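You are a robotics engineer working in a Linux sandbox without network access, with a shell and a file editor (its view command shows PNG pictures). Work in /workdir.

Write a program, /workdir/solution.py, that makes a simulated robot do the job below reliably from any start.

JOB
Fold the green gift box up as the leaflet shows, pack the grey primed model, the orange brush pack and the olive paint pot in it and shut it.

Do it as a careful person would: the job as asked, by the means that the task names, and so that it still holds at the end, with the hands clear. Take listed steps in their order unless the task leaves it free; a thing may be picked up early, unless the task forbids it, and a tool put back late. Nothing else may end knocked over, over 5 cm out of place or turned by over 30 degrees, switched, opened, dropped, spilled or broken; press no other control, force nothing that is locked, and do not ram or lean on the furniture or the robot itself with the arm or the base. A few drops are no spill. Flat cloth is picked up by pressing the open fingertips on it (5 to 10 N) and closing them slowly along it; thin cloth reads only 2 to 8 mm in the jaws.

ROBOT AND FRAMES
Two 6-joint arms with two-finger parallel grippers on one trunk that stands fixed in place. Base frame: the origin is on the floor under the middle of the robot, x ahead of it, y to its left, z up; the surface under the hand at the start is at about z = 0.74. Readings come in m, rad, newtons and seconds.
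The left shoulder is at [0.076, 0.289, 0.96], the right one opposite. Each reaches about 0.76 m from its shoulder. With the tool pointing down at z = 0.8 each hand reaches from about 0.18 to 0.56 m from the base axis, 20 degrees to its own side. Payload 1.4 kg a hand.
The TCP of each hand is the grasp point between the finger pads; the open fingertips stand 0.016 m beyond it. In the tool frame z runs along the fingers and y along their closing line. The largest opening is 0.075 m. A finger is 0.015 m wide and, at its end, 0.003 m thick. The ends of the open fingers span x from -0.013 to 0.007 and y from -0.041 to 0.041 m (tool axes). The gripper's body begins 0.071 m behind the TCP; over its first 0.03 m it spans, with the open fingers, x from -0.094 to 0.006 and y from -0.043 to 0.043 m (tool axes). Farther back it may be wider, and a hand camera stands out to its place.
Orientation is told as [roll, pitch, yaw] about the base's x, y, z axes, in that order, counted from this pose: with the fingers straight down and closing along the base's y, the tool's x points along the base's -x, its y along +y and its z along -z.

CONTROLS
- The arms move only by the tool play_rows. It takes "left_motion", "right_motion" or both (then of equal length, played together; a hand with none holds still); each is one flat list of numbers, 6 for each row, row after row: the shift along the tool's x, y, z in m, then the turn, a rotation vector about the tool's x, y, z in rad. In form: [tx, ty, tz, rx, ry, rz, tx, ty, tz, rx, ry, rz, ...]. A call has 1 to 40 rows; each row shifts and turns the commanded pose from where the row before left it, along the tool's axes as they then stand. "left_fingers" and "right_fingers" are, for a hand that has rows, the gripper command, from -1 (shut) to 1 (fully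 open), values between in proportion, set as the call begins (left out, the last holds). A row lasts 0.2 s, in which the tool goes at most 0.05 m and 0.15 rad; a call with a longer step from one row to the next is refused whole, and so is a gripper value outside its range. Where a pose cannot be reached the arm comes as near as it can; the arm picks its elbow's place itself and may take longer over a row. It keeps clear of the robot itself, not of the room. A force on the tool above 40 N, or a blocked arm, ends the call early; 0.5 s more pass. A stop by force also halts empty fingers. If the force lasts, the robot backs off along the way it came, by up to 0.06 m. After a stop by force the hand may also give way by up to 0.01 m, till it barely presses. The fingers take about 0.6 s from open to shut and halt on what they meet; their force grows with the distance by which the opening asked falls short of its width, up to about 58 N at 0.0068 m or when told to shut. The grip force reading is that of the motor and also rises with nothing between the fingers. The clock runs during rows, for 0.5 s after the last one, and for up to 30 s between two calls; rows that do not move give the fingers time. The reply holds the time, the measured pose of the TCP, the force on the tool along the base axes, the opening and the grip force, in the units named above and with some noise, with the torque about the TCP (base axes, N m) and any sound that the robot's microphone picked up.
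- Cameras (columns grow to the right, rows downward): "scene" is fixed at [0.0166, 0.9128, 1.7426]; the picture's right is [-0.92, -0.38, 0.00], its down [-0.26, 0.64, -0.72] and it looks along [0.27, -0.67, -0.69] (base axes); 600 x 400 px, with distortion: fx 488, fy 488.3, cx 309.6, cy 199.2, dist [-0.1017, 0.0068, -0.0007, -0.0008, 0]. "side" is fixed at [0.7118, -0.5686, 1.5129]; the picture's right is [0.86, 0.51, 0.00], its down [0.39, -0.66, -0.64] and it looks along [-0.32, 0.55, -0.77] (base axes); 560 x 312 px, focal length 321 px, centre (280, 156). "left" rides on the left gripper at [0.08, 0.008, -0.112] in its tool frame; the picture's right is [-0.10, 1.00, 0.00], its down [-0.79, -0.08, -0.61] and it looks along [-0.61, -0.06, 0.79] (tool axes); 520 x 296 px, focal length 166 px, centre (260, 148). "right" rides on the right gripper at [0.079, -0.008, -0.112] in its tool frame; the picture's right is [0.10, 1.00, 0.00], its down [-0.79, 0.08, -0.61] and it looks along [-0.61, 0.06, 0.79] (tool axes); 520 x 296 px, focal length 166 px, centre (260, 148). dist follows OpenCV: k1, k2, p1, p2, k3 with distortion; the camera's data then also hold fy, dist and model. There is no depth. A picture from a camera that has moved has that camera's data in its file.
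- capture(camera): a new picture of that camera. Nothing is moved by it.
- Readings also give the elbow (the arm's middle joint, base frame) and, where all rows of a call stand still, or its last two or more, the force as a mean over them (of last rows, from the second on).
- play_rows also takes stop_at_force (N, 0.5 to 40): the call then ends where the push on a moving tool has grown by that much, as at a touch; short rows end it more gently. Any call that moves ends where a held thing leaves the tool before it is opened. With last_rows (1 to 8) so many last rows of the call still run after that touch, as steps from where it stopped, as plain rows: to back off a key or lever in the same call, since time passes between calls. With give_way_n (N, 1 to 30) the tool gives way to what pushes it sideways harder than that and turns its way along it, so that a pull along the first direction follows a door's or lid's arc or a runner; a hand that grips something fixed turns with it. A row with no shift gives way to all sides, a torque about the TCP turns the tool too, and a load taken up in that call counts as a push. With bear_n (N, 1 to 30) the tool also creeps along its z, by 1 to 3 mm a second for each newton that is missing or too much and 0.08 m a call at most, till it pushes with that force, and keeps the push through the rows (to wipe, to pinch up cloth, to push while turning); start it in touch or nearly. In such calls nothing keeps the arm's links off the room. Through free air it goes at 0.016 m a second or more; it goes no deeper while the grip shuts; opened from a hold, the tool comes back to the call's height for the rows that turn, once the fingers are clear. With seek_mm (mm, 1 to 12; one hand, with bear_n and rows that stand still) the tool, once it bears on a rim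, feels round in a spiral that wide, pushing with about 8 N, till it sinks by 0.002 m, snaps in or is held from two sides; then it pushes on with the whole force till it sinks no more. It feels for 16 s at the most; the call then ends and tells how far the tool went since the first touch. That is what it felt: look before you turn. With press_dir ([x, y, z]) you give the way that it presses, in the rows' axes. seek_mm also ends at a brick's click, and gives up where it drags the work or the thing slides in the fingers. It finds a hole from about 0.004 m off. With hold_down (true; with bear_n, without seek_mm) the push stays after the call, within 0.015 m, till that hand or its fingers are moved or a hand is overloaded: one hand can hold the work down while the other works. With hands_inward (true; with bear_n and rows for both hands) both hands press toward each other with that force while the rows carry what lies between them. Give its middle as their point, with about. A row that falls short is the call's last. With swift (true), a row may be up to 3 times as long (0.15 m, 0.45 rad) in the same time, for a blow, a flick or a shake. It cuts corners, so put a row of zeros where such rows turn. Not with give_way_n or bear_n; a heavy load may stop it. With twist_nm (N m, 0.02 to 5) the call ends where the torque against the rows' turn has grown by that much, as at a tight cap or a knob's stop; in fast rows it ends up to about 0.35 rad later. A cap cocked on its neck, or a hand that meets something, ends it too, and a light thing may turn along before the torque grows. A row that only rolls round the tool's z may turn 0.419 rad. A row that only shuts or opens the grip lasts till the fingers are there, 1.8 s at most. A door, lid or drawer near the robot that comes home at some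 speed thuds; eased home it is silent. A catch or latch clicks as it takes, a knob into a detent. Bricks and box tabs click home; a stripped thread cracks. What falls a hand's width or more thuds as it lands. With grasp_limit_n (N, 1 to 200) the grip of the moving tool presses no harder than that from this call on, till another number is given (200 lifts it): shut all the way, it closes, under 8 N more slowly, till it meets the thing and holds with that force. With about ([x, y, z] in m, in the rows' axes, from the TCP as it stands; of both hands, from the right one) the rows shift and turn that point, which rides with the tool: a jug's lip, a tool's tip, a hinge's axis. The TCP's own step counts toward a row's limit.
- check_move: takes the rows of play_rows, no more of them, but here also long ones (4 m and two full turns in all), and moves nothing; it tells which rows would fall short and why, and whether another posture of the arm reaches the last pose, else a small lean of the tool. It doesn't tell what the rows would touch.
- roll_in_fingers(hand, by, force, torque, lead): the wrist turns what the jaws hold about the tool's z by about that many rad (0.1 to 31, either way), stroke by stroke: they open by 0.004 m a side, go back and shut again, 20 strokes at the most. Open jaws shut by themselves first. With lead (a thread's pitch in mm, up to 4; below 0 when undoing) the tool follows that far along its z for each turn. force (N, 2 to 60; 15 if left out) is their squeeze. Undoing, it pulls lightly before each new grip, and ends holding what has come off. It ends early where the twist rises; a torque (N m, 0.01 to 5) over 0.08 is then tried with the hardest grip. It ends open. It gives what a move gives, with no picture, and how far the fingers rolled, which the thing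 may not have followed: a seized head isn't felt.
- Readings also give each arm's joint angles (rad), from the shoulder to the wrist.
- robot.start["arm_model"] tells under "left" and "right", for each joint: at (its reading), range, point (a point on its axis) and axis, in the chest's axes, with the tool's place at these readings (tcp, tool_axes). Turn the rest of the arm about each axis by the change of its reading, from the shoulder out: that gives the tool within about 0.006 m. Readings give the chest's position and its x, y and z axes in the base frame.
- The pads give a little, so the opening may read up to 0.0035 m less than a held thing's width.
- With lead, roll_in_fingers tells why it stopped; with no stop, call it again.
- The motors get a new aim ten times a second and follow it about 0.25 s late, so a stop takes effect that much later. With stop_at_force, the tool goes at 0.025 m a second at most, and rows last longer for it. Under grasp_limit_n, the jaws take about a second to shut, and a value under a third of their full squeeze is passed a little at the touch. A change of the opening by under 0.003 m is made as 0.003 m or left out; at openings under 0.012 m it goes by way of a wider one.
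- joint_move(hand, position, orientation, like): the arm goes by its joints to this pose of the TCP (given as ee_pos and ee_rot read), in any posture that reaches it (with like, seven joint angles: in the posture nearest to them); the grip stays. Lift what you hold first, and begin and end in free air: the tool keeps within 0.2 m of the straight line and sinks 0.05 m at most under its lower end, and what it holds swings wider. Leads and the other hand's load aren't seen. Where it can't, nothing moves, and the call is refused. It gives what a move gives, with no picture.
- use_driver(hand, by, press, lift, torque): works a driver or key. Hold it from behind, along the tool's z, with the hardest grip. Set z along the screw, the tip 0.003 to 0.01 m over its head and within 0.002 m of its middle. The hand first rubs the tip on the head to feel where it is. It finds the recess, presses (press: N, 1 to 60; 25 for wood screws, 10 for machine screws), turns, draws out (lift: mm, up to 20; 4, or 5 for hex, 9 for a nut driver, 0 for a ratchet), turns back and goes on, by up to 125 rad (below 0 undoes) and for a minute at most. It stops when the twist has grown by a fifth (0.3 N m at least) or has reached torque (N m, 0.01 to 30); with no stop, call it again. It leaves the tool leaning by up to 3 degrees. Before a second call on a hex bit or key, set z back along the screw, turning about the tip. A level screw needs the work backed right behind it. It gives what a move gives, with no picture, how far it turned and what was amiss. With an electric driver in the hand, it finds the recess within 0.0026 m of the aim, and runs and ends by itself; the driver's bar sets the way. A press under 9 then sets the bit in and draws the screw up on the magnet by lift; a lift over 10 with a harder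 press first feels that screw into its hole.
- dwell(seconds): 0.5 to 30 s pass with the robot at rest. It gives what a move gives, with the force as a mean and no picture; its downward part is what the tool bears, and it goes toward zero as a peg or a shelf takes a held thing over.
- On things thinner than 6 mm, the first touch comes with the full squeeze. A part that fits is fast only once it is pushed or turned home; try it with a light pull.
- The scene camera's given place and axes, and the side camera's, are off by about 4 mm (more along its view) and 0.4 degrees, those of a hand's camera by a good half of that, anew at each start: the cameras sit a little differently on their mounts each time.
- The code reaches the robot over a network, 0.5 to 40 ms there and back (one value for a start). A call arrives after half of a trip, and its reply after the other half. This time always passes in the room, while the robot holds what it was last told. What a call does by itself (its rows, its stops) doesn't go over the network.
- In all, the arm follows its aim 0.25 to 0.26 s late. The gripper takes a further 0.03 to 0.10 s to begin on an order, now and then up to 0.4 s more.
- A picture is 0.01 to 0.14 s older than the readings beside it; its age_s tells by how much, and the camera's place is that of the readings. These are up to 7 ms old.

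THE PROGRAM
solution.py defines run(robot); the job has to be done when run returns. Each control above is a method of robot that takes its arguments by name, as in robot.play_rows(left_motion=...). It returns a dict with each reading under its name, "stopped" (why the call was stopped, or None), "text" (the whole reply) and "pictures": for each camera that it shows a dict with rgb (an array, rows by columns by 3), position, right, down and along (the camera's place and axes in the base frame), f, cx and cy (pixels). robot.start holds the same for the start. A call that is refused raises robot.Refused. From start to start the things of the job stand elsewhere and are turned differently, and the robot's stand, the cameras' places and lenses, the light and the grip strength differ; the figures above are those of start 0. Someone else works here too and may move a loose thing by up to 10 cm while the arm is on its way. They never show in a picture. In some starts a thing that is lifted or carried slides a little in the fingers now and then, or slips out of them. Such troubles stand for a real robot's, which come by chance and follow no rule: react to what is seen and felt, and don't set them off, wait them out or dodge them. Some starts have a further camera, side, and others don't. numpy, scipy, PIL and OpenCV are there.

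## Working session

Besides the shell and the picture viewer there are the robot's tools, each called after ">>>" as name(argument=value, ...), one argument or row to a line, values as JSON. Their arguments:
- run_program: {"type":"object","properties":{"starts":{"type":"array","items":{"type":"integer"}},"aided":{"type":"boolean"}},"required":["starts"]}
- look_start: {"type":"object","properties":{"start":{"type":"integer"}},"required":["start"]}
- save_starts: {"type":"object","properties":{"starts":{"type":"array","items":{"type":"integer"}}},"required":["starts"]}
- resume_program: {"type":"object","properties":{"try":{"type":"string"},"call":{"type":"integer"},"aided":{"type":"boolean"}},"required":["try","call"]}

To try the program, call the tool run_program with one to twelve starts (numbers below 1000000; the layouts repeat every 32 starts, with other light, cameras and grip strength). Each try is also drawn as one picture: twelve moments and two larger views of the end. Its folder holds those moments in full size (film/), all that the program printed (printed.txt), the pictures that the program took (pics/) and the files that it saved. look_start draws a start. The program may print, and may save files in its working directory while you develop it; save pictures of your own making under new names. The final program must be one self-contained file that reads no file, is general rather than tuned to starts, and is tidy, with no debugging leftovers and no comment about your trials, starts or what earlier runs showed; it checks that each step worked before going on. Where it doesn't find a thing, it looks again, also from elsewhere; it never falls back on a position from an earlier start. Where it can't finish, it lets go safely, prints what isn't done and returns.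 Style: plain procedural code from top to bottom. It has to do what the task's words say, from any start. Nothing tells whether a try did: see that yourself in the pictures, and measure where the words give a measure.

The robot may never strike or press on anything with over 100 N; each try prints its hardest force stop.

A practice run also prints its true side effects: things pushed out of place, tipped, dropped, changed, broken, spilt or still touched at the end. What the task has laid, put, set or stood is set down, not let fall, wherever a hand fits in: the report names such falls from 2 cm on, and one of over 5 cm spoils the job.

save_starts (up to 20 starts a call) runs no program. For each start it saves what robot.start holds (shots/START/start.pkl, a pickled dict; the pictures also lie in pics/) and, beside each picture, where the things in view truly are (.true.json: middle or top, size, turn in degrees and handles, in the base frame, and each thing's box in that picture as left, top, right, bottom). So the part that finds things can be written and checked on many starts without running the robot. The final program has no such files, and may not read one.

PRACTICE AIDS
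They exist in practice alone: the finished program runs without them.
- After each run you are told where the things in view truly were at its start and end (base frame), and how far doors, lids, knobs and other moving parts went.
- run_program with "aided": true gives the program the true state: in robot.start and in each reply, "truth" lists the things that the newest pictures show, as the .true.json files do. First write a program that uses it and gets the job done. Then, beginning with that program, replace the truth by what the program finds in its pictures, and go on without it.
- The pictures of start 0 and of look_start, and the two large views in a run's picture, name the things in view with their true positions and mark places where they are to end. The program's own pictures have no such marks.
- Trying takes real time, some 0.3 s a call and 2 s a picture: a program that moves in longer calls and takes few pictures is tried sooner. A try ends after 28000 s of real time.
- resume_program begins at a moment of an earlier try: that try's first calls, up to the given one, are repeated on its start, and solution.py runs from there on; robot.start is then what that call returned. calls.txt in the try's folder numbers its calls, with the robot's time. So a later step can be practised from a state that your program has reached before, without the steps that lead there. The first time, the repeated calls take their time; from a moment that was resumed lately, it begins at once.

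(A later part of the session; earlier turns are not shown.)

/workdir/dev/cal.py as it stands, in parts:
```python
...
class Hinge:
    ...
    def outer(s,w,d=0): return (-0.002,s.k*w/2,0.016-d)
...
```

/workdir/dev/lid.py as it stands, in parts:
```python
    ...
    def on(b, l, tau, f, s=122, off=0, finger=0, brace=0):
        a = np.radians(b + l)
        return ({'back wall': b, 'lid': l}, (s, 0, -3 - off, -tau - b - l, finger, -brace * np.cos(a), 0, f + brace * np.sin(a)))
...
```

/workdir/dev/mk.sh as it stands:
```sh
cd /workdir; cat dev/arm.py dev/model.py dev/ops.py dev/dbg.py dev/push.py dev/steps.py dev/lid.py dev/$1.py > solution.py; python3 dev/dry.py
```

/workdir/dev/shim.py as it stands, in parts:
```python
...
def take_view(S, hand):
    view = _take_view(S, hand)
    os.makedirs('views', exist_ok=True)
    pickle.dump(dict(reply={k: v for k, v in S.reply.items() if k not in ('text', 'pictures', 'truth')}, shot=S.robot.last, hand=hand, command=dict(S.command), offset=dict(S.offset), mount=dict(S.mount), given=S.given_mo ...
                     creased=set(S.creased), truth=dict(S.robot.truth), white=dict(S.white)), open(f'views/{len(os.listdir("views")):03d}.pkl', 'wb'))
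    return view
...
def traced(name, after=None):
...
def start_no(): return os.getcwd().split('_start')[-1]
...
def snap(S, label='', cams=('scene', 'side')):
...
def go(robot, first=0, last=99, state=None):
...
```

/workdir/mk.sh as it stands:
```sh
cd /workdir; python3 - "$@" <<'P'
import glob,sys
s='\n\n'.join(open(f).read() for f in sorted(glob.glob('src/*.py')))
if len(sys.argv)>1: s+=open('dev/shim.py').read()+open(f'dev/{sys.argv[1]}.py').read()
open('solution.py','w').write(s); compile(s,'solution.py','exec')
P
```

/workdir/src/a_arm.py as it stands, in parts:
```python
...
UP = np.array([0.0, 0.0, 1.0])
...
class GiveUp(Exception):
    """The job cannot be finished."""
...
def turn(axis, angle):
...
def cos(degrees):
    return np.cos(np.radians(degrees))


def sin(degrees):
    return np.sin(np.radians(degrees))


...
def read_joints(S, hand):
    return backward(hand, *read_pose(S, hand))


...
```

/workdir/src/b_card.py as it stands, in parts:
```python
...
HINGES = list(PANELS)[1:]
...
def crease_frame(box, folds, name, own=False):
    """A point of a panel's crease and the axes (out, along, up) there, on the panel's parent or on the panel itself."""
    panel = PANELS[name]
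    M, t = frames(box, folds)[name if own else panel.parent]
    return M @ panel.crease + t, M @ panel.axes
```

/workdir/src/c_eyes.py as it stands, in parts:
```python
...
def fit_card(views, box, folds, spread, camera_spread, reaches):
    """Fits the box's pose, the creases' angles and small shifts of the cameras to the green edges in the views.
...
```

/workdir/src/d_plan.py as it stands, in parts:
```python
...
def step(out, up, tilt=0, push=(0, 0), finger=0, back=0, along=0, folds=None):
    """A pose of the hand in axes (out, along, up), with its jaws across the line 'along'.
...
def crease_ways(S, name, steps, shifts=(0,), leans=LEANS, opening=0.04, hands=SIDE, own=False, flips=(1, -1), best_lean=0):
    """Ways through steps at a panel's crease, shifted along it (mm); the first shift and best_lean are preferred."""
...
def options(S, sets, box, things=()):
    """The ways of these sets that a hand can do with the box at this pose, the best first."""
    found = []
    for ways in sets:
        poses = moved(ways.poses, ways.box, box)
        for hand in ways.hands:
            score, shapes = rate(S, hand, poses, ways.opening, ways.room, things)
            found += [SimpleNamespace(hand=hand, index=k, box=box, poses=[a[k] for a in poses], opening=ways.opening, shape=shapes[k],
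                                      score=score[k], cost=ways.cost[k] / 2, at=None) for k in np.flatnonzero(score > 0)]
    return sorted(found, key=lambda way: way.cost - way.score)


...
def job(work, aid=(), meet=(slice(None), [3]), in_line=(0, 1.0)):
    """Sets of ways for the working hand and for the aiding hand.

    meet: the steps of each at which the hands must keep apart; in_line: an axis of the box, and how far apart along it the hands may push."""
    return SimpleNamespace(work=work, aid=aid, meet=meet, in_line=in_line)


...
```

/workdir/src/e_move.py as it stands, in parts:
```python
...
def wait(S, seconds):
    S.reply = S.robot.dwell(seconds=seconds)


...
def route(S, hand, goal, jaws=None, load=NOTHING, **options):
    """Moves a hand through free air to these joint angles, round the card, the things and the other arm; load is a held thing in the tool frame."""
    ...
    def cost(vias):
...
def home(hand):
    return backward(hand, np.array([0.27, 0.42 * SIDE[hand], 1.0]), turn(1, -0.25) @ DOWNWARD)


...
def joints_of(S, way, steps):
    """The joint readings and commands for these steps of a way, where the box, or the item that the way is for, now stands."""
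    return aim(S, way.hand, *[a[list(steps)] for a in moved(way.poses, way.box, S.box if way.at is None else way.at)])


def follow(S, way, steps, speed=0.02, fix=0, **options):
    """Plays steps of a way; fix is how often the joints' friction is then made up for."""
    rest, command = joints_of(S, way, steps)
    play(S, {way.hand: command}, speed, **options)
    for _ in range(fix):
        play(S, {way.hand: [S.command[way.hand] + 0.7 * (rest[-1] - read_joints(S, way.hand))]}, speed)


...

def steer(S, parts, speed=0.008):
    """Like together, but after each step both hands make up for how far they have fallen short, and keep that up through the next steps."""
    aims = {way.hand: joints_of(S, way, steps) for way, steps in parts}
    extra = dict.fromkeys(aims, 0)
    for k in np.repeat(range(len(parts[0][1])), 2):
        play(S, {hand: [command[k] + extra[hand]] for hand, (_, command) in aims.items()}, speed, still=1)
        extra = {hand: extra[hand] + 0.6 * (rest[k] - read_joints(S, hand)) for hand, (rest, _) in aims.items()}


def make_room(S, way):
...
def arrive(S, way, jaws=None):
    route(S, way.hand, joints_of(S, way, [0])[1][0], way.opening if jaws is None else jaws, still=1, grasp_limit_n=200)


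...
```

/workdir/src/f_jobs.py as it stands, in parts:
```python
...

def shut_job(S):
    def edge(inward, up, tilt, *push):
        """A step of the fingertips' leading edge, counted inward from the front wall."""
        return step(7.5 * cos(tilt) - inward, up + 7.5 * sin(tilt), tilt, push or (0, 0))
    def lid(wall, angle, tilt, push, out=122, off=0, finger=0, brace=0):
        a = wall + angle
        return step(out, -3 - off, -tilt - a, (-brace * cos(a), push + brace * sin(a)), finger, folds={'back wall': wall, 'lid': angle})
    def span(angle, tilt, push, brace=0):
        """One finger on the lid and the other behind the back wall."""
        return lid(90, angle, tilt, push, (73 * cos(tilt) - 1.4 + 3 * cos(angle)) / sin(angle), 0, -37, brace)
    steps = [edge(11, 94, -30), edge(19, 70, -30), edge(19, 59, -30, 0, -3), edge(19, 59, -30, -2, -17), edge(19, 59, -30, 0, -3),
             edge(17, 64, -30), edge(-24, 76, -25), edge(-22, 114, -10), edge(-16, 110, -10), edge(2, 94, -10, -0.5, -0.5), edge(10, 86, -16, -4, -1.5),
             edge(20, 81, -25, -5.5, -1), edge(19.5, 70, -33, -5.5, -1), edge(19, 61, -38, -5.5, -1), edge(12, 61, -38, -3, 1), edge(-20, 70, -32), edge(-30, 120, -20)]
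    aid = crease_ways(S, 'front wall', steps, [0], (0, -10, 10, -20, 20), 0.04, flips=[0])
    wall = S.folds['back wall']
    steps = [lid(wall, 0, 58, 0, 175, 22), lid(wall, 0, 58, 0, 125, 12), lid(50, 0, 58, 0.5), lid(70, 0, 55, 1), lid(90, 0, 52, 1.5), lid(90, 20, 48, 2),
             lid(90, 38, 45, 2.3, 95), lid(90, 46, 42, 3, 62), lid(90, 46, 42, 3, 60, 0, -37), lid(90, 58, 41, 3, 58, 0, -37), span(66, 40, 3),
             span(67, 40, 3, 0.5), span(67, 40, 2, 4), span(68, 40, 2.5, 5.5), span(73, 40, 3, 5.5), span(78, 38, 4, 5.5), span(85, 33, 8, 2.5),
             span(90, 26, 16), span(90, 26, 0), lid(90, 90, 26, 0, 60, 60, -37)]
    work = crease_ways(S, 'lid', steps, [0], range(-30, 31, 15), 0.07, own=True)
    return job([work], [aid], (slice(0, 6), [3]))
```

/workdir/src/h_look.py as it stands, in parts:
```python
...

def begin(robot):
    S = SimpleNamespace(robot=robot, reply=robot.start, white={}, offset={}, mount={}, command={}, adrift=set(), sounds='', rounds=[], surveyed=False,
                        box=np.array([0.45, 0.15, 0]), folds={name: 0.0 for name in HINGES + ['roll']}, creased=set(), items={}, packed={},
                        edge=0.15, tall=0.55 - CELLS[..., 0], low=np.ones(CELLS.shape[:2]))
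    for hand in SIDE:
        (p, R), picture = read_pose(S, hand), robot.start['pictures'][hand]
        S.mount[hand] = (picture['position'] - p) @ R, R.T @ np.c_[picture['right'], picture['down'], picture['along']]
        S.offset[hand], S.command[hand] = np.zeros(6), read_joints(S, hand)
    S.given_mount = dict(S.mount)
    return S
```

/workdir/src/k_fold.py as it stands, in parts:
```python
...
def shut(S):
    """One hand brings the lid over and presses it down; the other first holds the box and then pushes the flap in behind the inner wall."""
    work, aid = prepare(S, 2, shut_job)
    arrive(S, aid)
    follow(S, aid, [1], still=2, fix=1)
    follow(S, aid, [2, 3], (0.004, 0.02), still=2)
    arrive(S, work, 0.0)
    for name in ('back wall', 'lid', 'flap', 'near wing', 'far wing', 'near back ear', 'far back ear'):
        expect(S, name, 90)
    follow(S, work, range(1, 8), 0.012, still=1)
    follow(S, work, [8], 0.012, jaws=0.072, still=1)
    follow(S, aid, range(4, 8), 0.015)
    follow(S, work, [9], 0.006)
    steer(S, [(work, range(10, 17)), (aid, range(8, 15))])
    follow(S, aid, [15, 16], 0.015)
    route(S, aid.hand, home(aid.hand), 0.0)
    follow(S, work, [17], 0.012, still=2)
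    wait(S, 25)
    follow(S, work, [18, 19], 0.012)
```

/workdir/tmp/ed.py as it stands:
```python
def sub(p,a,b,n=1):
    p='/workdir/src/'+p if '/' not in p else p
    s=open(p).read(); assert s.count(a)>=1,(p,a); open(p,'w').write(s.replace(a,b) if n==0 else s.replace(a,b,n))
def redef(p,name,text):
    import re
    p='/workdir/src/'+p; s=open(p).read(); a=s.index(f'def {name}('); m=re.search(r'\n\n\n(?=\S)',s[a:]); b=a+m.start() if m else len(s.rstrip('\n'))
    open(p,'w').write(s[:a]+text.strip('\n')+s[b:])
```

>>> resume_program(
  try="092_start11",
  call=628,
  aided=true,
)

```text
start 11: the program ran to its end; ended at 1362 s after 47 calls; force stops 0; side effects: gift lid is still touched; picture: runs/096_start11/film.png
truly, at the start (base frame, m): green gift box middle [0.366, 0.139, 0.741], turned 11.0 degrees; grey primed model middle [0.558, -0.133, 0.757], turned -138.0 degrees; green gift box inside top [0.366, 0.14, 0.743], turned 11.0 degrees; orange brush pack middle [0.289, -0.173, 0.75], turned -138.0 degrees; olive paint pot middle [0.384, -0.155, 0.756], turned 176.0 degrees; green gift box left side middle [0.252, 0.116, 0.741], turned to 0.0 degrees (shut 90.0, open 0.0); green gift box front wall middle [0.386, 0.039, 0.741], turned to -0.0 degrees (shut 90.0, open 0.0); green gift box left front ear middle [0.272, 0.016, 0.741], turned to -0.0 degrees (shut 90.0, open 0.0); green gift box wall top middle [0.391, 0.012, 0.741], turned to -0.0 degrees (shut 90.0, open 0.0); green gift box back wall middle [0.347, 0.238, 0.741], turned to -0.0 degrees (shut 90.0, open 0.0); green gift box left back ear middle [0.233, 0.215, 0.741], turned to 0.0 degrees (shut 90.0, open 0.0); green gift box inner wall middle [0.397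, -0.015, 0.741], turned to 0.0 degrees (shut 90.0, open 0.0); green gift box right side middle [0.48, 0.161, 0.741], turned to 0.0 degrees (shut 90.0, open 0.0); green gift box right front ear middle [0.5, 0.061, 0.741], turned to -0.0 degrees (shut 90.0, open 0.0); green gift box right back ear middle [0.461, 0.26, 0.741], turned to 0.0 degrees (shut 90.0, open 0.0); green gift box lid middle [0.328, 0.332, 0.741], turned to 0.0 degrees (shut 90.0, open 0.0)
truly, at the end (base frame, m): green gift box middle [0.416, 0.031, 0.741], turned 15.0 degrees; grey primed model middle [0.415, 0.064, 0.76], turned -76.0 degrees; orange brush pack middle [0.403, 0.0, 0.753], turned -166.0 degrees; olive paint pot middle [0.477, 0.023, 0.759], turned -107.0 degrees; green gift box back wall middle [0.397, 0.106, 0.766], turned to 87.6 degrees (shut 90.0, open 0.0); green gift box lid middle [0.414, 0.038, 0.787], turned to 95.1 degrees (shut 90.0, open 0.0); green gift box right back ear middle [0.46, 0.118, 0.766], turned to 89.4 degrees (shut 90.0, open 0.0); green gift box left back ear middle [0.336, 0.086, 0.766], turned to 89.5 degrees (shut 90.0, open 0.0); green gift box right lid wing middle [0.5, 0.058, 0.768], turned to 88.5 degrees (shut 90.0, open 0.0); green gift box left lid wing middle [0.33, 0.014, 0.768], turned to 88.0 degrees (shut 90.0, open 0.0); green gift box right side middle [0.505, 0.054, 0.766], turned to 89.7 degrees (shut 90.0, open 0.0); green gift box left side middle [0.328, 0.008, 0.766], turned to 90.2 degrees (shut 90.0, open 0.0); green gift box lid flap middle [0.433, -0.032, 0.764], turned to 84.5 degrees (shut 90.0, open 0.0); green gift box inner wall middle [0.434, -0.036, 0.766], turned to 86.7 degrees (shut 90.0, open 0.0); green gift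 box wall top middle [0.435, -0.04, 0.79], turned to 92.5 degrees (shut 90.0, open 0.0); green gift box front wall middle [0.435, -0.043, 0.766], turned to 89.4 degrees (shut 90.0, open 0.0)
truly, parts that move: green gift box left side turns from 90 (shut) to 0 (open) degrees: 0 at the start, 0 to 90.2 on the way, 90.2 at the end; green gift box front wall turns from 90 (shut) to 0 (open) degrees: -0 at the start, -0 to 90.5 on the way, 89.4 at the end; green gift box left front ear turns from 90 (shut) to 0 (open) degrees: -0 at the start, -0 to -0 on the way, -0 at the end; green gift box wall top turns from 90 (shut) to 0 (open) degrees: -0 at the start, -0 to 92.6 on the way, 92.5 at the end; green gift box back wall turns from 90 (shut) to 0 (open) degrees: -0 at the start, -0 to 90.5 on the way, 87.6 at the end; green gift box left back ear turns from 90 (shut) to 0 (open) degrees: 0 at the start, 0 to 90 on the way, 89.5 at the end; green gift box inner wall turns from 90 (shut) to 0 (open) degrees: 0 at the start, 0 to 103 on the way, 86.7 at the end; green gift box right side turns from 90 (shut) to 0 (open) degrees: 0 at the start, 0 to 89.7 on the way, 89.7 at the end
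gave up shut_box enough box 0.415 0.045 18 off [-0.6 13.7  2.7] NB=90 FB=90 BW=90 LID=90(95) NW=90 FWi=90 FL=90(84)
```

```bash
cd /workdir; cut -c1-200 runs/096_start11/log.txt | tail -n +6; sed -n 17,24p runs/096_start11/readings.txt | cut -c1-110
```

```text
1311s   prepare l2:0.80 r0:0.80
1341s 1 box 0.416 0.030 0.741 15 BW90 LID64 FL60 NW89 FWi90 NB90 FB90 l [ 0 50 57] f[-0.3 -1.7 -4.8] r [   0 -100  111] f[-0.1 -0.1 -0.5]
1343s 2 box 0.416 0.030 0.741 15 BW90 LID68 FL60 NW89 FWi90 NB90 FB90 l [ 0 50 53] f[-0.  -2.1 -4.5] r [  0 -81  93] f[-0.   0.2 -0.4]
1346s 3 box 0.416 0.030 0.741 15 BW86 LID74 FL74 NW89 FWi90 NB90 FB89 l [-1 51 52] f[ 0.2 -4.9 -3.3] r [  0 -73  84] f[-0.1  3.4 -0.8]
1348s 4 box 0.416 0.030 0.741 15 BW85 LID76 FL103 NW89 FWi89 NB89 FB89 l [-2 51 51] f[ 0.3 -6.5 -3.9] r [ -1 -66  77] f[-0.4  5.7 -0.4]
1350s 5 box 0.419 0.026 0.741 15 BW85 LID74 FL125 NW89 FWi89 NB89 FB89 l [ 1 48 52] f[ 0.6 -8.1 -7.1] r [ -2 -60  64] f[-0.3  3.2  1.6]
1352s 6 box 0.419 0.026 0.741 15 BW86 LID78 FL127 NW89 FWi89 NB89 FB89 l [ 1 46 49] f[  0.4  -7.7 -10.1] r [  0 -61  56] f[-0.4  2.2  1.7]
1355s 7 box 0.416 0.031 0.741 15 BW88 LID95 FL85 NW88 FWi88 NB90 FB89 l [ 2 49 33] f[ -0.2  -2.  -10.6] r [  2 -66  67] f[-0.5 -0.2  0.5]
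1362s w box 0.416 0.031 0.741 15 BW88 LID95 FL84 NW88 FWi88 NB90 FB89 l [ 1 51 37] f[ -0.4   0.8 -18.9] r [-259 -405  250] f[-0.1 -0.1 -0. ]
1362s !! GiveUp enough ['shut:1799', 'wait:2000']
19 1332.8 play_rows l [406.  63. 856.] F[ 0. -0.  2.] w0.0 r [432. -41. 801.] F[-0. -1. 16.] w39.9 
20 1334.3 play_rows l [399.  93. 827.] F[-0.  1.  3.] w72.2 r [432. -41. 801.] F[-1. -0. 16.] w39.9 
21 1337.6 play_rows l [399.  93. 827.] F[-1.  0.  2.] w72.2 r [445. -75. 867.] F[ 1.  0. -1.] w40.0 
22 1338.7 play_rows l [399.  88. 817.] F[-0.  1.  3.] w72.2 r [445. -74. 867.] F[ 1.  0. -1.] w40.0 
23 1339.8 play_rows l [400.  83. 808.] F[0. 0. 2.] w72.2 r [445. -69. 867.] F[ 1. -0. -1.] w40.0 
24 1340.8 play_rows l [400.  83. 808.] F[-1.  1.  3.] w72.2 r [445. -68. 867.] F[-0.  1. -1.] w40.0 
26 1342.3 play_rows l [400.  83. 805.] F[-0.  0.  3.] w72.2 r [439. -50. 851.] F[-0.  0.  0.] w40.0 
27 1343.2 play_rows l [400.  83. 805.] F[-1.  1.  3.] w72.2 r [440. -51. 850.] F[-1. -1. -0.] w40.0 
```

```bash
cd /workdir; cat > tmp/e.py <<'P'
exec(open('/workdir/tmp/ed.py').read())
redef('f_jobs.py','shut_job','''
def shut_job(S):
    def edge(inward, up, tilt, *push):
        """A step of the fingertips' leading edge, counted inward from the front wall."""
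        return step(7.5 * cos(tilt) - inward, up + 7.5 * sin(tilt), tilt, push or (0, 0))
    def lid(wall, angle, tilt, push, out=122, off=0, finger=0, brace=0):
        wall, angle = max(wall, S.folds['back wall']), max(angle, min(S.folds['lid'], 60))
        a = wall + angle
        return step(out, -3 - off, -tilt - a, (-brace * cos(a), push + brace * sin(a)), finger, folds={'back wall': wall, 'lid': angle})
    def span(angle, tilt, push, brace=0):
        """One finger on the lid and the other behind the back wall."""
        return lid(90, angle, tilt, push, (73 * cos(tilt) - 2.4 + 3 * cos(angle)) / sin(angle), 0, -37, brace)
    steps = [edge(11, 94, -30), edge(19, 70, -30), edge(19, 59, -30, 0, -3), edge(19, 59, -30, -2, -17), edge(19, 59, -30, 0, -3), edge(17, 64, -30),
             edge(-24, 76, -25), edge(-22, 114, -10), edge(-16, 110, -10), edge(2, 94, -10, -0.5, -0.5), edge(10, 86, -16, -3.5, -1),
             edge(20, 80, -25, -5.5, -0.5), edge(19, 70, -33, -4, 1), edge(18, 63, -38, -3.5, 1.5), edge(14, 63, -38, -2, 1), edge(10, 63, -38),
             edge(-20, 70, -32), edge(-30, 120, -20)]
    aid = crease_ways(S, 'front wall', steps, [0], (0, -10, 10, -20, 20), 0.04, flips=[0])
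    steps = [lid(0, 0, 58, 0, 175, 22), lid(0, 0, 58, 0, 125, 12), lid(50, 0, 58, 0.5), lid(70, 0, 55, 1), lid(90, 0, 52, 1.5), lid(90, 20, 48, 2),
             lid(90, 38, 45, 2.3, 95), lid(90, 46, 42, 3, 62), lid(90, 46, 42, 3, 60, 0, -37), lid(90, 58, 41, 3, 58, 0, -37), span(66, 40, 3.5),
             span(66, 40, 3.5, 0.5), span(66, 40, 3, 3.5), span(67, 40, 4, 5), span(73, 40, 7, 4), span(79, 38, 9, 3.5), span(84, 34, 10, 2),
             span(88, 30, 10, 1), span(90, 26, 14), span(90, 26, 0), lid(90, 90, 26, 0, 60, 60, -37)]
    work = crease_ways(S, 'lid', steps, [0], range(-30, 31, 15), 0.07, own=True)
    return job([work], [aid], (slice(0, 6), [3]))
''')
sub('k_fold.py','''    steer(S, [(work, range(10, 17)), (aid, range(8, 15))])
    follow(S, aid, [15, 16], 0.015)
    route(S, aid.hand, home(aid.hand), 0.0)
    follow(S, work, [17], 0.012, still=2)
    wait(S, 25)
    follow(S, work, [18, 19], 0.012)''','''    steer(S, [(work, range(10, 18)), (aid, range(8, 16))])
    follow(S, aid, [16, 17], 0.015)
    route(S, aid.hand, home(aid.hand), 0.0)
    follow(S, work, [18], 0.012, still=2)
    wait(S, 25)
    follow(S, work, [19, 20], 0.012)''')
P
python3 tmp/e.py
cat > dev/r2.py <<'P'
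_play, _steer = play, steer
TR = [0]
def play(S, goals, *a, **k):
    _play(S, goals, *a, **k)
    if TR[0]:
        TR[0] += 1
        if TR[0] % 2 and TR[0] > 5: snap(S, TR[0] // 2, ('side',))
def steer(S, parts):
    for (way, _), e in zip(parts, ERR): way.poses[0] = way.poses[0] + turn(2, S.box[2]) @ e / 1000
    TR[0] = 1; _steer(S, parts); TR[0] = 0; raise GiveUp('enough')
ERR = np.array([(0, 3, 2), (0, -3, -3)])
def run(robot): go(robot, 10, 10, f'/workdir/runs/092_start{start_no()}/stage10.pkl')
P
./mk.sh r2
```

```text
(no output)
```

>>> resume_program(
  try="092_start11",
  call=628,
  aided=true,
)

```text
start 11: the program ran to its end; ended at 1356 s after 44 calls; force stops 0; side effects: gift lid is still touched; picture: runs/097_start11/film.png
truly, at the start (base frame, m): green gift box middle [0.366, 0.139, 0.741], turned 11.0 degrees; grey primed model middle [0.558, -0.133, 0.757], turned -138.0 degrees; green gift box inside top [0.366, 0.14, 0.743], turned 11.0 degrees; orange brush pack middle [0.289, -0.173, 0.75], turned -138.0 degrees; olive paint pot middle [0.384, -0.155, 0.756], turned 176.0 degrees; green gift box left side middle [0.252, 0.116, 0.741], turned to 0.0 degrees (shut 90.0, open 0.0); green gift box front wall middle [0.386, 0.039, 0.741], turned to -0.0 degrees (shut 90.0, open 0.0); green gift box left front ear middle [0.272, 0.016, 0.741], turned to -0.0 degrees (shut 90.0, open 0.0); green gift box wall top middle [0.391, 0.012, 0.741], turned to -0.0 degrees (shut 90.0, open 0.0); green gift box back wall middle [0.347, 0.238, 0.741], turned to -0.0 degrees (shut 90.0, open 0.0); green gift box left back ear middle [0.233, 0.215, 0.741], turned to 0.0 degrees (shut 90.0, open 0.0); green gift box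 inner wall middle [0.397, -0.015, 0.741], turned to 0.0 degrees (shut 90.0, open 0.0); green gift box right side middle [0.48, 0.161, 0.741], turned to 0.0 degrees (shut 90.0, open 0.0); green gift box right front ear middle [0.5, 0.061, 0.741], turned to -0.0 degrees (shut 90.0, open 0.0); green gift box right back ear middle [0.461, 0.26, 0.741], turned to 0.0 degrees (shut 90.0, open 0.0); green gift box lid middle [0.328, 0.332, 0.741], turned to 0.0 degrees (shut 90.0, open 0.0)
truly, at the end (base frame, m): green gift box middle [0.416, 0.038, 0.741], turned 15.0 degrees; grey primed model middle [0.415, 0.071, 0.76], turned -76.0 degrees; green gift box inside top [0.416, 0.04, 0.743], turned 15.0 degrees; orange brush pack middle [0.403, 0.006, 0.753], turned -166.0 degrees; olive paint pot middle [0.477, 0.03, 0.759], turned -107.0 degrees; green gift box back wall middle [0.397, 0.112, 0.766], turned to 90.5 degrees (shut 90.0, open 0.0); green gift box wall top middle [0.435, -0.033, 0.79], turned to 91.9 degrees (shut 90.0, open 0.0); green gift box front wall middle [0.436, -0.036, 0.766], turned to 89.4 degrees (shut 90.0, open 0.0); green gift box inner wall middle [0.434, -0.03, 0.766], turned to 87.3 degrees (shut 90.0, open 0.0); green gift box lid flap middle [0.433, -0.026, 0.764], turned to 88.3 degrees (shut 90.0, open 0.0); green gift box lid middle [0.415, 0.042, 0.787], turned to 92.0 degrees (shut 90.0, open 0.0); green gift box left back ear middle [0.336, 0.093, 0.766], turned to 90.0 degrees (shut 90.0, open 0.0); green gift box right back ear middle [0.46, 0.125, 0.766], turned to 90.0 degrees (shut 90.0, open 0.0); green gift box left lid wing middle [0.331, 0.018, 0.769], turned to 87.9 degrees (shut 90.0, open 0.0); green gift box right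 lid wing middle [0.5, 0.062, 0.769], turned to 88.5 degrees (shut 90.0, open 0.0); green gift box left side middle [0.328, 0.015, 0.766], turned to 90.2 degrees (shut 90.0, open 0.0)
truly, parts that move: green gift box left side turns from 90 (shut) to 0 (open) degrees: 0 at the start, 0 to 90.2 on the way, 90.2 at the end; green gift box front wall turns from 90 (shut) to 0 (open) degrees: -0 at the start, -0 to 90.5 on the way, 89.4 at the end; green gift box left front ear turns from 90 (shut) to 0 (open) degrees: -0 at the start, -0 to -0 on the way, -0 at the end; green gift box wall top turns from 90 (shut) to 0 (open) degrees: -0 at the start, -0 to 91.9 on the way, 91.9 at the end; green gift box back wall turns from 90 (shut) to 0 (open) degrees: -0 at the start, -0 to 90.5 on the way, 90.5 at the end; green gift box left back ear turns from 90 (shut) to 0 (open) degrees: 0 at the start, 0 to 90 on the way, 90 at the end; green gift box inner wall turns from 90 (shut) to 0 (open) degrees: 0 at the start, 0 to 103.1 on the way, 87.3 at the end; green gift box right side turns from 90 (shut) to 0 (open) degrees: 0 at the start, 0 to 89.6 on the way, 89.6 at the end
gave up shut_box enough box 0.417 0.046 17 off [1.3 8.2 2.3] NB=90 FB=90 BW=90 LID=90 NW=90 FWi=90 FL=90
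```

```bash
cd /workdir; cut -c1-200 runs/097_start11/log.txt | tail -n +7; sed -i 's/^ERR = .*/ERR = np.array([(0, -3, -3), (0, 3, 3)])/' dev/r2.py; ./mk.sh r2
```

```text
1345s 3 box 0.417 0.032 0.741 15 BW85 LID73 FL82 NW89 FWi90 NB90 FB89 l [-1 53 55] f[ 0.2 -3.  -2.5] r [  0 -71  84] f[ 0.2  1.7 -0.8]
1347s 4 box 0.417 0.032 0.741 15 BW85 LID73 FL101 NW89 FWi89 NB89 FB89 l [-1 53 54] f[ 0.5 -4.  -3.4] r [  0 -65  76] f[-0.   3.6 -0.4]
1350s 5 box 0.417 0.036 0.741 15 BW86 LID79 FL92 NW88 FWi89 NB89 FB89 l [ 0 55 47] f[ 0.1 -3.2 -5.8] r [  2 -66  68] f[-0.1  2.4 -0.2]
1352s 6 box 0.416 0.038 0.741 15 BW87 LID90 FL89 NW88 FWi88 NB89 FB89 l [ 0 57 36] f[-0.6 -0.9 -4.5] r [  1 -63  59] f[-0.3 -0.5  0.1]
1354s 7 box 0.416 0.038 0.741 15 BW88 LID95 FL85 NW88 FWi88 NB90 FB90 l [-2 60 34] f[-0.6 -1.5 -5.6] r [  0 -74  53] f[-0.4 -0.4  0.5]
1356s 8 box 0.416 0.038 0.741 15 BW90 LID92 FL88 NW88 FWi88 NB90 FB90 l [-2 58 35] f[-0.8 -2.6 -7.6] r [  0 -82  51] f[-0.2  0.   0.3]
1356s !! GiveUp enough ['shut:1796', 'steer:2000']
```

>>> resume_program(
  try="092_start11",
  call=628,
  aided=true,
)

```text
start 11: the program ran to its end; ended at 1357 s after 44 calls; force stops 0; side effects: gift lid is still touched; gift flap is still touched; picture: runs/098_start11/film.png
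truly, at the start (base frame, m): green gift box middle [0.366, 0.139, 0.741], turned 11.0 degrees; grey primed model middle [0.558, -0.133, 0.757], turned -138.0 degrees; green gift box inside top [0.366, 0.14, 0.743], turned 11.0 degrees; orange brush pack middle [0.289, -0.173, 0.75], turned -138.0 degrees; olive paint pot middle [0.384, -0.155, 0.756], turned 176.0 degrees; green gift box left side middle [0.252, 0.116, 0.741], turned to 0.0 degrees (shut 90.0, open 0.0); green gift box front wall middle [0.386, 0.039, 0.741], turned to -0.0 degrees (shut 90.0, open 0.0); green gift box left front ear middle [0.272, 0.016, 0.741], turned to -0.0 degrees (shut 90.0, open 0.0); green gift box wall top middle [0.391, 0.012, 0.741], turned to -0.0 degrees (shut 90.0, open 0.0); green gift box back wall middle [0.347, 0.238, 0.741], turned to -0.0 degrees (shut 90.0, open 0.0); green gift box left back ear middle [0.233, 0.215, 0.741], turned to 0.0 degrees (shut 90.0, open 0.0); green gift box inner wall middle [0.397, -0.015, 0.741], turned to 0.0 degrees (shut 90.0, open 0.0); green gift box right side middle [0.48, 0.161, 0.741], turned to 0.0 degrees (shut 90.0, open 0.0); green gift box right front ear middle [0.5, 0.061, 0.741], turned to -0.0 degrees (shut 90.0, open 0.0); green gift box right back ear middle [0.461, 0.26, 0.741], turned to 0.0 degrees (shut 90.0, open 0.0); green gift box lid middle [0.328, 0.332, 0.741], turned to 0.0 degrees (shut 90.0, open 0.0)
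truly, at the end (base frame, m): green gift box middle [0.419, 0.024, 0.741], turned 15.0 degrees; grey primed model middle [0.417, 0.058, 0.76], turned -75.0 degrees; orange brush pack middle [0.406, -0.007, 0.753], turned -166.0 degrees; olive paint pot middle [0.479, 0.017, 0.759], turned -107.0 degrees; green gift box wall top middle [0.438, -0.047, 0.79], turned to 91.9 degrees (shut 90.0, open 0.0); green gift box lid flap middle [0.441, -0.058, 0.789], turned to 28.1 degrees (shut 90.0, open 0.0); green gift box back wall middle [0.399, 0.098, 0.766], turned to 90.6 degrees (shut 90.0, open 0.0); green gift box front wall middle [0.439, -0.05, 0.766], turned to 89.4 degrees (shut 90.0, open 0.0); green gift box inner wall middle [0.437, -0.043, 0.766], turned to 87.3 degrees (shut 90.0, open 0.0); green gift box lid middle [0.418, 0.029, 0.794], turned to 86.5 degrees (shut 90.0, open 0.0); green gift box left back ear middle [0.338, 0.078, 0.766], turned to 90.1 degrees (shut 90.0, open 0.0); green gift box right back ear middle [0.462, 0.112, 0.766], turned to 90.1 degrees (shut 90.0, open 0.0); green gift box left lid wing middle [0.334, 0.002, 0.776], turned to 88.8 degrees (shut 90.0, open 0.0); green gift box right lid wing middle [0.503, 0.047, 0.776], turned to 89.5 degrees (shut 90.0, open 0.0); green gift box left side middle [0.331, 0.001, 0.766], turned to 90.2 degrees (shut 90.0, open 0.0); green gift box right side middle [0.507, 0.048, 0.766], turned to 89.6 degrees (shut 90.0, open 0.0)
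truly, parts that move: green gift box left side turns from 90 (shut) to 0 (open) degrees: 0 at the start, 0 to 90.2 on the way, 90.2 at the end; green gift box front wall turns from 90 (shut) to 0 (open) degrees: -0 at the start, -0 to 90.5 on the way, 89.4 at the end; green gift box left front ear turns from 90 (shut) to 0 (open) degrees: -0 at the start, -0 to -0 on the way, -0 at the end; green gift box wall top turns from 90 (shut) to 0 (open) degrees: -0 at the start, -0 to 91.9 on the way, 91.9 at the end; green gift box back wall turns from 90 (shut) to 0 (open) degrees: -0 at the start, -0 to 90.6 on the way, 90.6 at the end; green gift box left back ear turns from 90 (shut) to 0 (open) degrees: 0 at the start, 0 to 90.1 on the way, 90.1 at the end; green gift box inner wall turns from 90 (shut) to 0 (open) degrees: 0 at the start, 0 to 103.3 on the way, 87.3 at the end; green gift box right side turns from 90 (shut) to 0 (open) degrees: 0 at the start, 0 to 89.6 on the way, 89.6 at the end
gave up shut_box enough box 0.417 0.043 17 off [-2.  19.2  2.4] NB=90 FB=90 BW=90 LID=90(86) NW=90 FWi=90 FL=90(28)
```

```bash
cd /workdir; cut -c1-200 runs/098_start11/log.txt | tail -n +7
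```

```text
1346s 3 box 0.418 0.027 0.741 15 BW90 LID73 FL60 NW89 FWi90 NB90 FB90 l [-1 48 49] f[-0.2 -3.3 -3.3] r [  0 -60  91] f[ 0.1  0.2 -0.6]
1348s 4 box 0.419 0.025 0.741 15 BW90 LID74 FL60 NW89 FWi90 NB90 FB90 l [ 0 45 48] f[ 0.2 -2.7 -2. ] r [ -1 -51  86] f[-0.3 -0.9 -0.7]
1350s 5 box 0.419 0.024 0.741 15 BW90 LID82 FL60 NW89 FWi90 NB90 FB90 l [ 1 49 40] f[-0.6 -0.7 -3. ] r [  0 -64  71] f[ 0.1  0.3 -0.2]
1352s 6 box 0.419 0.024 0.741 15 BW90 LID85 FL47 NW89 FWi90 NB90 FB90 l [ 0 49 38] f[-0.3 -2.1 -7.6] r [  2 -62  65] f[ 0.3  0.3 -0.2]
1354s 7 box 0.419 0.024 0.741 15 BW90 LID86 FL35 NW89 FWi90 NB90 FB90 l [-1 48 38] f[ -0.4  -2.1 -12.2] r [  1 -68  61] f[-0.3 -0.5 -0.3]
1356s 8 box 0.419 0.024 0.741 15 BW91 LID86 FL28 NW89 FWi90 NB90 FB90 l [-2 49 40] f[ -0.2  -4.7 -17.9] r [ -1 -77  56] f[-0.5 -0.1  0.3]
1356s !! GiveUp enough ['shut:1796', 'steer:2000']
```

```bash
cd /workdir; cat > tmp/e.py <<'P'
exec(open('/workdir/tmp/ed.py').read())
redef('e_move.py','steer','''
def steer(S, parts, speed=0.008):
    """Like together, but after each move the hands make up for how far they have fallen short, and keep that up from then on."""
    for k in np.repeat(range(len(parts[0][1])), 2):
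        aims = [(way, *joints_of(S, way, [steps[k]])) for way, steps in parts]
        play(S, {way.hand: command + way.extra for way, _, command in aims}, speed, still=1)
        for way, rest, _ in aims:
            way.extra += 0.6 * (rest[0] - read_joints(S, way.hand))
''')
sub('d_plan.py',"cost=ways.cost[k] / 2, at=None)","cost=ways.cost[k] / 2, at=None, extra=np.zeros(6))")
sub('h_look.py','''def begin(robot):''','''def flap_offset(S, hand, folds):
    """How far a hand sees the flap's crease from where these folds would put it."""
    spread = np.r_[0.004, 0.004, 0.02, np.radians([6 if name in ('lid', 'flap') else 1 for name in HINGES])]
    fit = fit_card([take_view(S, hand)], S.box, folds, spread, (0.0003, 0.001), (14, 10, 7, 5, 3, 2))
    return crease_frame(fit.box, fit.folds, 'flap')[0] - crease_frame(S.box, folds, 'flap')[0]


def begin(robot):''')
sub('f_jobs.py',"(73 * cos(tilt) - 2.4 + 3 * cos(angle))","(73 * cos(tilt) - 0.8 + 3 * cos(angle))")
sub('f_jobs.py',"edge(-22, 114, -10), edge(-16, 110, -10), edge(2, 94, -10, -0.5, -0.5), edge(10, 86, -16, -3.5, -1),","edge(-26, 104, -10), edge(-22, 101, -10), edge(1, 92, -10, -1, -0.3), edge(10, 85, -16, -3.5, -0.5),")
sub('f_jobs.py',"lid(90, 58, 41, 3, 58, 0, -37), span(66, 40, 3.5),","lid(90, 56, 41, 3, 58, 0, -37), span(66, 40, 3),")
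sub('f_jobs.py',"span(66, 40, 3.5, 0.5), span(66, 40, 3, 3.5), span(67, 40, 4, 5),","span(66, 40, 2.5, 1), span(66, 40, 2.5, 3.5), span(67, 40, 4, 5),")
sub('k_fold.py','''    arrive(S, work, 0.0)
    for name in ('back wall', 'lid', 'flap', 'near wing',''','''    arrive(S, work, 0.0)
    ajar = {**S.folds, 'back wall': 90, 'lid': 66}
    for name in ('back wall', 'lid', 'flap', 'near wing',''')
sub('k_fold.py','''    steer(S, [(work, range(10, 18)), (aid, range(8, 16))])
''','''    for _ in range(4):
        steer(S, [(work, [10]), (aid, [8])])
        off = np.clip(flap_offset(S, aid.hand, ajar), -0.02, 0.02)
        if abs(off[2]) < 0.004:
            break
        work.poses[0][10:] -= 0.35 * off[2] * UP
    aid.poses[0][9:] += off * [1, 1, 0]
    aid.poses[0][9:12] += off[2] * UP
    steer(S, [(work, range(11, 18)), (aid, range(9, 16))])
''')
P
python3 tmp/e.py
cat > dev/r2.py <<'P'
_play, _steer = play, steer
TR = [0]
traced('flap_offset', lambda S, r, *a: (r @ turn(2, S.box[2]) * 1e3).round(1))
def play(S, goals, *a, **k):
    _play(S, goals, *a, **k)
    if TR[0]:
        TR[0] += 1
        if TR[0] % 2: snap(S, TR[0] // 2, ('side',))
def steer(S, parts):
    for (way, _), e in zip(parts, ERR): way.poses[0] = way.poses[0] + turn(2, S.box[2]) @ e / 1000
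    ERR[:] = 0
    TR[0] = 1; _steer(S, parts); TR[0] = 0
    if len(parts[0][1]) > 1: raise GiveUp('enough')
ERR = np.array([(0, -3, -4), (0, 0, 0)])
def run(robot): go(robot, 10, 10, f'/workdir/runs/092_start{start_no()}/stage10.pkl')
P
./mk.sh r2
```

```text
(no output)
```

>>> resume_program(
  try="092_start11",
  call=628,
  aided=true,
)

```text
start 11: the program ran to its end; ended at 1363 s after 59 calls; force stops 0; side effects: gift lid is still touched; picture: runs/099_start11/film.png
truly, at the start (base frame, m): green gift box middle [0.366, 0.139, 0.741], turned 11.0 degrees; grey primed model middle [0.558, -0.133, 0.757], turned -138.0 degrees; green gift box inside top [0.366, 0.14, 0.743], turned 11.0 degrees; orange brush pack middle [0.289, -0.173, 0.75], turned -138.0 degrees; olive paint pot middle [0.384, -0.155, 0.756], turned 176.0 degrees; green gift box left side middle [0.252, 0.116, 0.741], turned to 0.0 degrees (shut 90.0, open 0.0); green gift box front wall middle [0.386, 0.039, 0.741], turned to -0.0 degrees (shut 90.0, open 0.0); green gift box left front ear middle [0.272, 0.016, 0.741], turned to -0.0 degrees (shut 90.0, open 0.0); green gift box wall top middle [0.391, 0.012, 0.741], turned to -0.0 degrees (shut 90.0, open 0.0); green gift box back wall middle [0.347, 0.238, 0.741], turned to -0.0 degrees (shut 90.0, open 0.0); green gift box left back ear middle [0.233, 0.215, 0.741], turned to 0.0 degrees (shut 90.0, open 0.0); green gift box inner wall middle [0.397, -0.015, 0.741], turned to 0.0 degrees (shut 90.0, open 0.0); green gift box right side middle [0.48, 0.161, 0.741], turned to 0.0 degrees (shut 90.0, open 0.0); green gift box right front ear middle [0.5, 0.061, 0.741], turned to -0.0 degrees (shut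 90.0, open 0.0); green gift box right back ear middle [0.461, 0.26, 0.741], turned to 0.0 degrees (shut 90.0, open 0.0); green gift box lid middle [0.328, 0.332, 0.741], turned to 0.0 degrees (shut 90.0, open 0.0)
truly, at the end (base frame, m): green gift box middle [0.416, 0.031, 0.741], turned 15.0 degrees; grey primed model middle [0.414, 0.063, 0.76], turned -76.0 degrees; green gift box inside top [0.415, 0.032, 0.743], turned 15.0 degrees; orange brush pack middle [0.403, -0.001, 0.753], turned -166.0 degrees; olive paint pot middle [0.477, 0.023, 0.759], turned -107.0 degrees; green gift box wall top middle [0.434, -0.041, 0.79], turned to 92.4 degrees (shut 90.0, open 0.0); green gift box back wall middle [0.396, 0.106, 0.766], turned to 87.6 degrees (shut 90.0, open 0.0); green gift box front wall middle [0.435, -0.044, 0.766], turned to 89.4 degrees (shut 90.0, open 0.0); green gift box inner wall middle [0.434, -0.037, 0.766], turned to 86.8 degrees (shut 90.0, open 0.0); green gift box lid middle [0.414, 0.037, 0.787], turned to 95.0 degrees (shut 90.0, open 0.0); green gift box lid flap middle [0.432, -0.032, 0.764], turned to 84.7 degrees (shut 90.0, open 0.0); green gift box left back ear middle [0.336, 0.085, 0.766], turned to 89.5 degrees (shut 90.0, open 0.0); green gift box right back ear middle [0.459, 0.118, 0.766], turned to 89.4 degrees (shut 90.0, open 0.0); green gift box left lid wing middle [0.33, 0.013, 0.768], turned to 88.0 degrees (shut 90.0, open 0.0); green gift box right lid wing middle [0.499, 0.057, 0.768], turned to 88.5 degrees (shut 90.0, open 0.0); green gift box left side middle [0.327, 0.007, 0.766], turned to 90.2 degrees (shut 90.0, open 0.0)
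truly, parts that move: green gift box left side turns from 90 (shut) to 0 (open) degrees: 0 at the start, 0 to 90.2 on the way, 90.2 at the end; green gift box front wall turns from 90 (shut) to 0 (open) degrees: -0 at the start, -0 to 90.5 on the way, 89.4 at the end; green gift box left front ear turns from 90 (shut) to 0 (open) degrees: -0 at the start, -0 to -0 on the way, -0 at the end; green gift box wall top turns from 90 (shut) to 0 (open) degrees: -0 at the start, -0 to 92.4 on the way, 92.4 at the end; green gift box back wall turns from 90 (shut) to 0 (open) degrees: -0 at the start, -0 to 90.5 on the way, 87.6 at the end; green gift box left back ear turns from 90 (shut) to 0 (open) degrees: 0 at the start, 0 to 90 on the way, 89.5 at the end; green gift box inner wall turns from 90 (shut) to 0 (open) degrees: 0 at the start, 0 to 103.1 on the way, 86.8 at the end; green gift box right side turns from 90 (shut) to 0 (open) degrees: 0 at the start, 0 to 89.7 on the way, 89.7 at the end
gave up shut_box enough box 0.416 0.045 18 off [-0.1 14.1  2.8] NB=90 FB=90 BW=90 LID=90(95) NW=90 FWi=90 FL=90(85)
```

```bash
cd /workdir; cut -c1-200 runs/099_start11/log.txt | tail -n +7
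```

```text
1341s 1 box 0.417 0.030 0.741 15 BW90 LID69 FL60 NW89 FWi90 NB90 FB90 l [-1 48 52] f[-0.3 -3.1 -5.6] r [   0 -106  103] f[ 0.1  0.2 -0.7]
1341s   flap_offset [ -0.3  -7.9 -10.4]
1343s 1 box 0.417 0.030 0.741 15 BW90 LID71 FL60 NW89 FWi90 NB90 FB90 l [-1 48 51] f[-0.2 -2.1 -3.9] r [   1 -106  102] f[ 0.1  0.3 -1. ]
1343s   flap_offset [ -0.   -9.5 -14.5]
1345s 1 box 0.417 0.029 0.741 15 BW90 LID67 FL60 NW89 FWi90 NB90 FB90 l [-1 49 55] f[ 0.  -1.9 -2.4] r [   0 -106  102] f[-0.1  0.2 -0.9]
1345s   flap_offset [ 0.1 -6.7 -6.7]
1347s 1 box 0.417 0.028 0.741 16 BW90 LID62 FL60 NW89 FWi90 NB90 FB90 l [-1 49 59] f[ 0.  -2.  -1.5] r [   0 -105  100] f[ 0.1  0.1 -0.1]
1347s   flap_offset [ 0.7 -4.2  4.8]
1349s 1 box 0.418 0.027 0.741 16 BW90 LID61 FL67 NW89 FWi90 NB90 FB90 l [ 0 46 62] f[-0.2 -2.3 -1.8] r [ -1 -87  98] f[-0.1  1.  -1.3]
1351s 2 box 0.418 0.026 0.741 16 BW89 LID62 FL98 NW89 FWi90 NB90 FB90 l [-1 46 62] f[ 0.3 -5.7 -3. ] r [  1 -73  89] f[ 0.   2.  -0.7]
1354s 3 box 0.418 0.026 0.741 16 BW90 LID60 FL116 NW89 FWi90 NB90 FB90 l [-1 45 62] f[ 0.7 -8.1 -5.9] r [  1 -65  83] f[ 0.2  3.4 -0.1]
1356s 4 box 0.418 0.027 0.741 15 BW86 LID78 FL101 NW89 FWi89 NB89 FB89 l [ 0 47 49] f[ 0.4 -5.2 -6.5] r [  3 -72  69] f[ 0.3  4.  -0.4]
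1358s 5 box 0.416 0.031 0.741 15 BW87 LID85 FL92 NW88 FWi88 NB89 FB89 l [ 0 49 42] f[-0.5 -3.6 -7.1] r [  2 -71  62] f[-0.5  4.1 -0.1]
1360s 6 box 0.416 0.031 0.741 15 BW88 LID95 FL85 NW88 FWi88 NB90 FB89 l [ 0 51 34] f[-0.8 -0.6 -4.1] r [ -1 -68  60] f[-0.2 -0.1  0.7]
1363s 7 box 0.416 0.031 0.741 15 BW88 LID95 FL85 NW88 FWi88 NB90 FB89 l [-1 52 36] f[-1.2 -1.3 -4.6] r [  0 -81  56] f[-0.   0.3  0. ]
1363s !! GiveUp enough ['shut:1812', 'steer:2019']
```

```bash
cd /workdir; cat > tmp/e.py <<'P'
exec(open('/workdir/tmp/ed.py').read())
redef('h_look.py','flap_offset','''
def flap_offset(S, hand, folds):
    """How far a hand sees the middle of the flap from where these folds would put it."""
    spread = np.r_[0.003, 0.003, 0.02, np.radians([6 if name in ('lid', 'flap') else 1 for name in HINGES])]
    fit = fit_card([take_view(S, hand)], S.box, folds, spread, (0.0003, 0.001), (14, 10, 7, 5, 3, 2))
    (p, A), (q, B) = crease_frame(fit.box, fit.folds, 'flap', True), crease_frame(S.box, folds, 'flap', True)
    return np.clip(p - q + 0.026 * (A - B)[:, 0], -0.025, 0.025)
''')
sub('f_jobs.py',"edge(-26, 104, -10), edge(-22, 101, -10), edge(1, 92, -10, -1, -0.3), edge(10, 85, -16, -3.5, -0.5),\n             edge(20, 80, -25, -5.5, -0.5), edge(19, 70, -33, -4, 1), edge(18, 63, -38, -3.5, 1.5),",
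 "edge(-26, 110, -10), edge(-20, 108, -10), edge(4, 100, -10, -1, -0.3), edge(11, 88, -16, -3.5, -0.5),\n             edge(21, 80, -25, -5, -0.5), edge(20, 70, -33, -4.5, 1), edge(19, 63, -38, -4, 1.5),")
sub('f_jobs.py',"lid(90, 56, 41, 3, 58, 0, -37), span(66, 40, 3),","lid(90, 56, 41, 3, 58, 0, -37), span(63, 40, 3),")
sub('f_jobs.py',"span(66, 40, 2.5, 1), span(66, 40, 2.5, 3.5), span(67, 40, 4, 5),","span(63, 40, 2.5, 1), span(65, 40, 2.5, 3), span(67, 40, 4, 5),")
sub('k_fold.py',"'lid': 66}","'lid': 63}")
sub('k_fold.py','''    for _ in range(4):
        steer(S, [(work, [10]), (aid, [8])])
        off = np.clip(flap_offset(S, aid.hand, ajar), -0.02, 0.02)
        if abs(off[2]) < 0.004:
            break
        work.poses[0][10:] -= 0.35 * off[2] * UP
    aid.poses[0][9:] += off * [1, 1, 0]
    aid.poses[0][9:12] += off[2] * UP
''','''    for _ in range(4):
        steer(S, [(work, [10]), (aid, [8])])
        off = flap_offset(S, aid.hand, ajar)
        if abs(off[2]) < 0.012:
            break
        work.poses[0][10:] -= 0.25 * off[2] * UP
    aid.poses[0][9:12] += np.outer((1, 1, 0.6), off)
''')
P
python3 tmp/e.py; sed -i 's/^ERR = .*/ERR = np.array([(0, -2, -4), (0, 2, 2)])/' dev/r2.py; ./mk.sh r2
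```

```text
(no output)
```

>>> resume_program(
  try="092_start11",
  call=628,
  aided=true,
)

```text
start 11: the program ran to its end; ended at 1400 s after 71 calls; force stops 1, the hardest at 42 N; side effects: gift flap is still touched; picture: runs/100_start11/film.png
truly, at the start (base frame, m): green gift box middle [0.366, 0.139, 0.741], turned 11.0 degrees; grey primed model middle [0.558, -0.133, 0.757], turned -138.0 degrees; green gift box inside top [0.366, 0.14, 0.743], turned 11.0 degrees; orange brush pack middle [0.289, -0.173, 0.75], turned -138.0 degrees; olive paint pot middle [0.384, -0.155, 0.756], turned 176.0 degrees; green gift box left side middle [0.252, 0.116, 0.741], turned to 0.0 degrees (shut 90.0, open 0.0); green gift box front wall middle [0.386, 0.039, 0.741], turned to -0.0 degrees (shut 90.0, open 0.0); green gift box left front ear middle [0.272, 0.016, 0.741], turned to -0.0 degrees (shut 90.0, open 0.0); green gift box wall top middle [0.391, 0.012, 0.741], turned to -0.0 degrees (shut 90.0, open 0.0); green gift box back wall middle [0.347, 0.238, 0.741], turned to -0.0 degrees (shut 90.0, open 0.0); green gift box left back ear middle [0.233, 0.215, 0.741], turned to 0.0 degrees (shut 90.0, open 0.0); green gift box inner wall middle [0.397, -0.015, 0.741], turned to 0.0 degrees (shut 90.0, open 0.0); green gift box right side middle [0.48, 0.161, 0.741], turned to 0.0 degrees (shut 90.0, open 0.0); green gift box right front ear middle [0.5, 0.061, 0.741], turned to -0.0 degrees (shut 90.0, open 0.0); green gift box right back ear middle [0.461, 0.26, 0.741], turned to 0.0 degrees (shut 90.0, open 0.0); green gift box lid middle [0.328, 0.332, 0.741], turned to 0.0 degrees (shut 90.0, open 0.0)
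truly, at the end (base frame, m): green gift box middle [0.415, 0.031, 0.741], turned 15.0 degrees; grey primed model middle [0.414, 0.064, 0.76], turned -76.0 degrees; green gift box inside top [0.415, 0.033, 0.743], turned 15.0 degrees; orange brush pack middle [0.402, 0.0, 0.753], turned -166.0 degrees; olive paint pot middle [0.476, 0.023, 0.759], turned -107.0 degrees; green gift box lid flap middle [0.407, 0.064, 0.922], turned to 60.0 degrees (shut 90.0, open 0.0); green gift box left lid wing middle [0.316, 0.066, 0.848], turned to 88.2 degrees (shut 90.0, open 0.0); green gift box lid middle [0.396, 0.106, 0.851], turned to 50.7 degrees (shut 90.0, open 0.0); green gift box left side middle [0.327, 0.008, 0.766], turned to 90.2 degrees (shut 90.0, open 0.0); green gift box wall top middle [0.434, -0.04, 0.79], turned to 92.2 degrees (shut 90.0, open 0.0); green gift box inner wall middle [0.433, -0.036, 0.766], turned to 87.0 degrees (shut 90.0, open 0.0); green gift box front wall middle [0.435, -0.043, 0.766], turned to 89.4 degrees (shut 90.0, open 0.0); green gift box left back ear middle [0.335, 0.086, 0.766], turned to 89.3 degrees (shut 90.0, open 0.0); green gift box right lid wing middle [0.485, 0.11, 0.848], turned to 88.5 degrees (shut 90.0, open 0.0); green gift box back wall middle [0.393, 0.117, 0.763], turned to 58.9 degrees (shut 90.0, open 0.0); green gift box right back ear middle [0.459, 0.119, 0.766], turned to 87.9 degrees (shut 90.0, open 0.0)
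truly, parts that move: green gift box left side turns from 90 (shut) to 0 (open) degrees: 0 at the start, 0 to 90.2 on the way, 90.2 at the end; green gift box front wall turns from 90 (shut) to 0 (open) degrees: -0 at the start, -0 to 90.5 on the way, 89.4 at the end; green gift box left front ear turns from 90 (shut) to 0 (open) degrees: -0 at the start, -0 to -0 on the way, -0 at the end; green gift box wall top turns from 90 (shut) to 0 (open) degrees: -0 at the start, -0 to 92.2 on the way, 92.2 at the end; green gift box back wall turns from 90 (shut) to 0 (open) degrees: -0 at the start, -0 to 90.5 on the way, 58.9 at the end; green gift box left back ear turns from 90 (shut) to 0 (open) degrees: 0 at the start, 0 to 90 on the way, 89.3 at the end; green gift box inner wall turns from 90 (shut) to 0 (open) degrees: 0 at the start, 0 to 103.1 on the way, 87 at the end; green gift box right side turns from 90 (shut) to 0 (open) degrees: 0 at the start, 0 to 89.6 on the way, 89.6 at the end
gave up shut_box could not shut the lid box 0.416 0.042 17 off [ 1.2 10.8  1.8] NB=88 FB=88 BW=101(59) LID=78(51) NW=90 FWi=91(88) FL=85(60)
```

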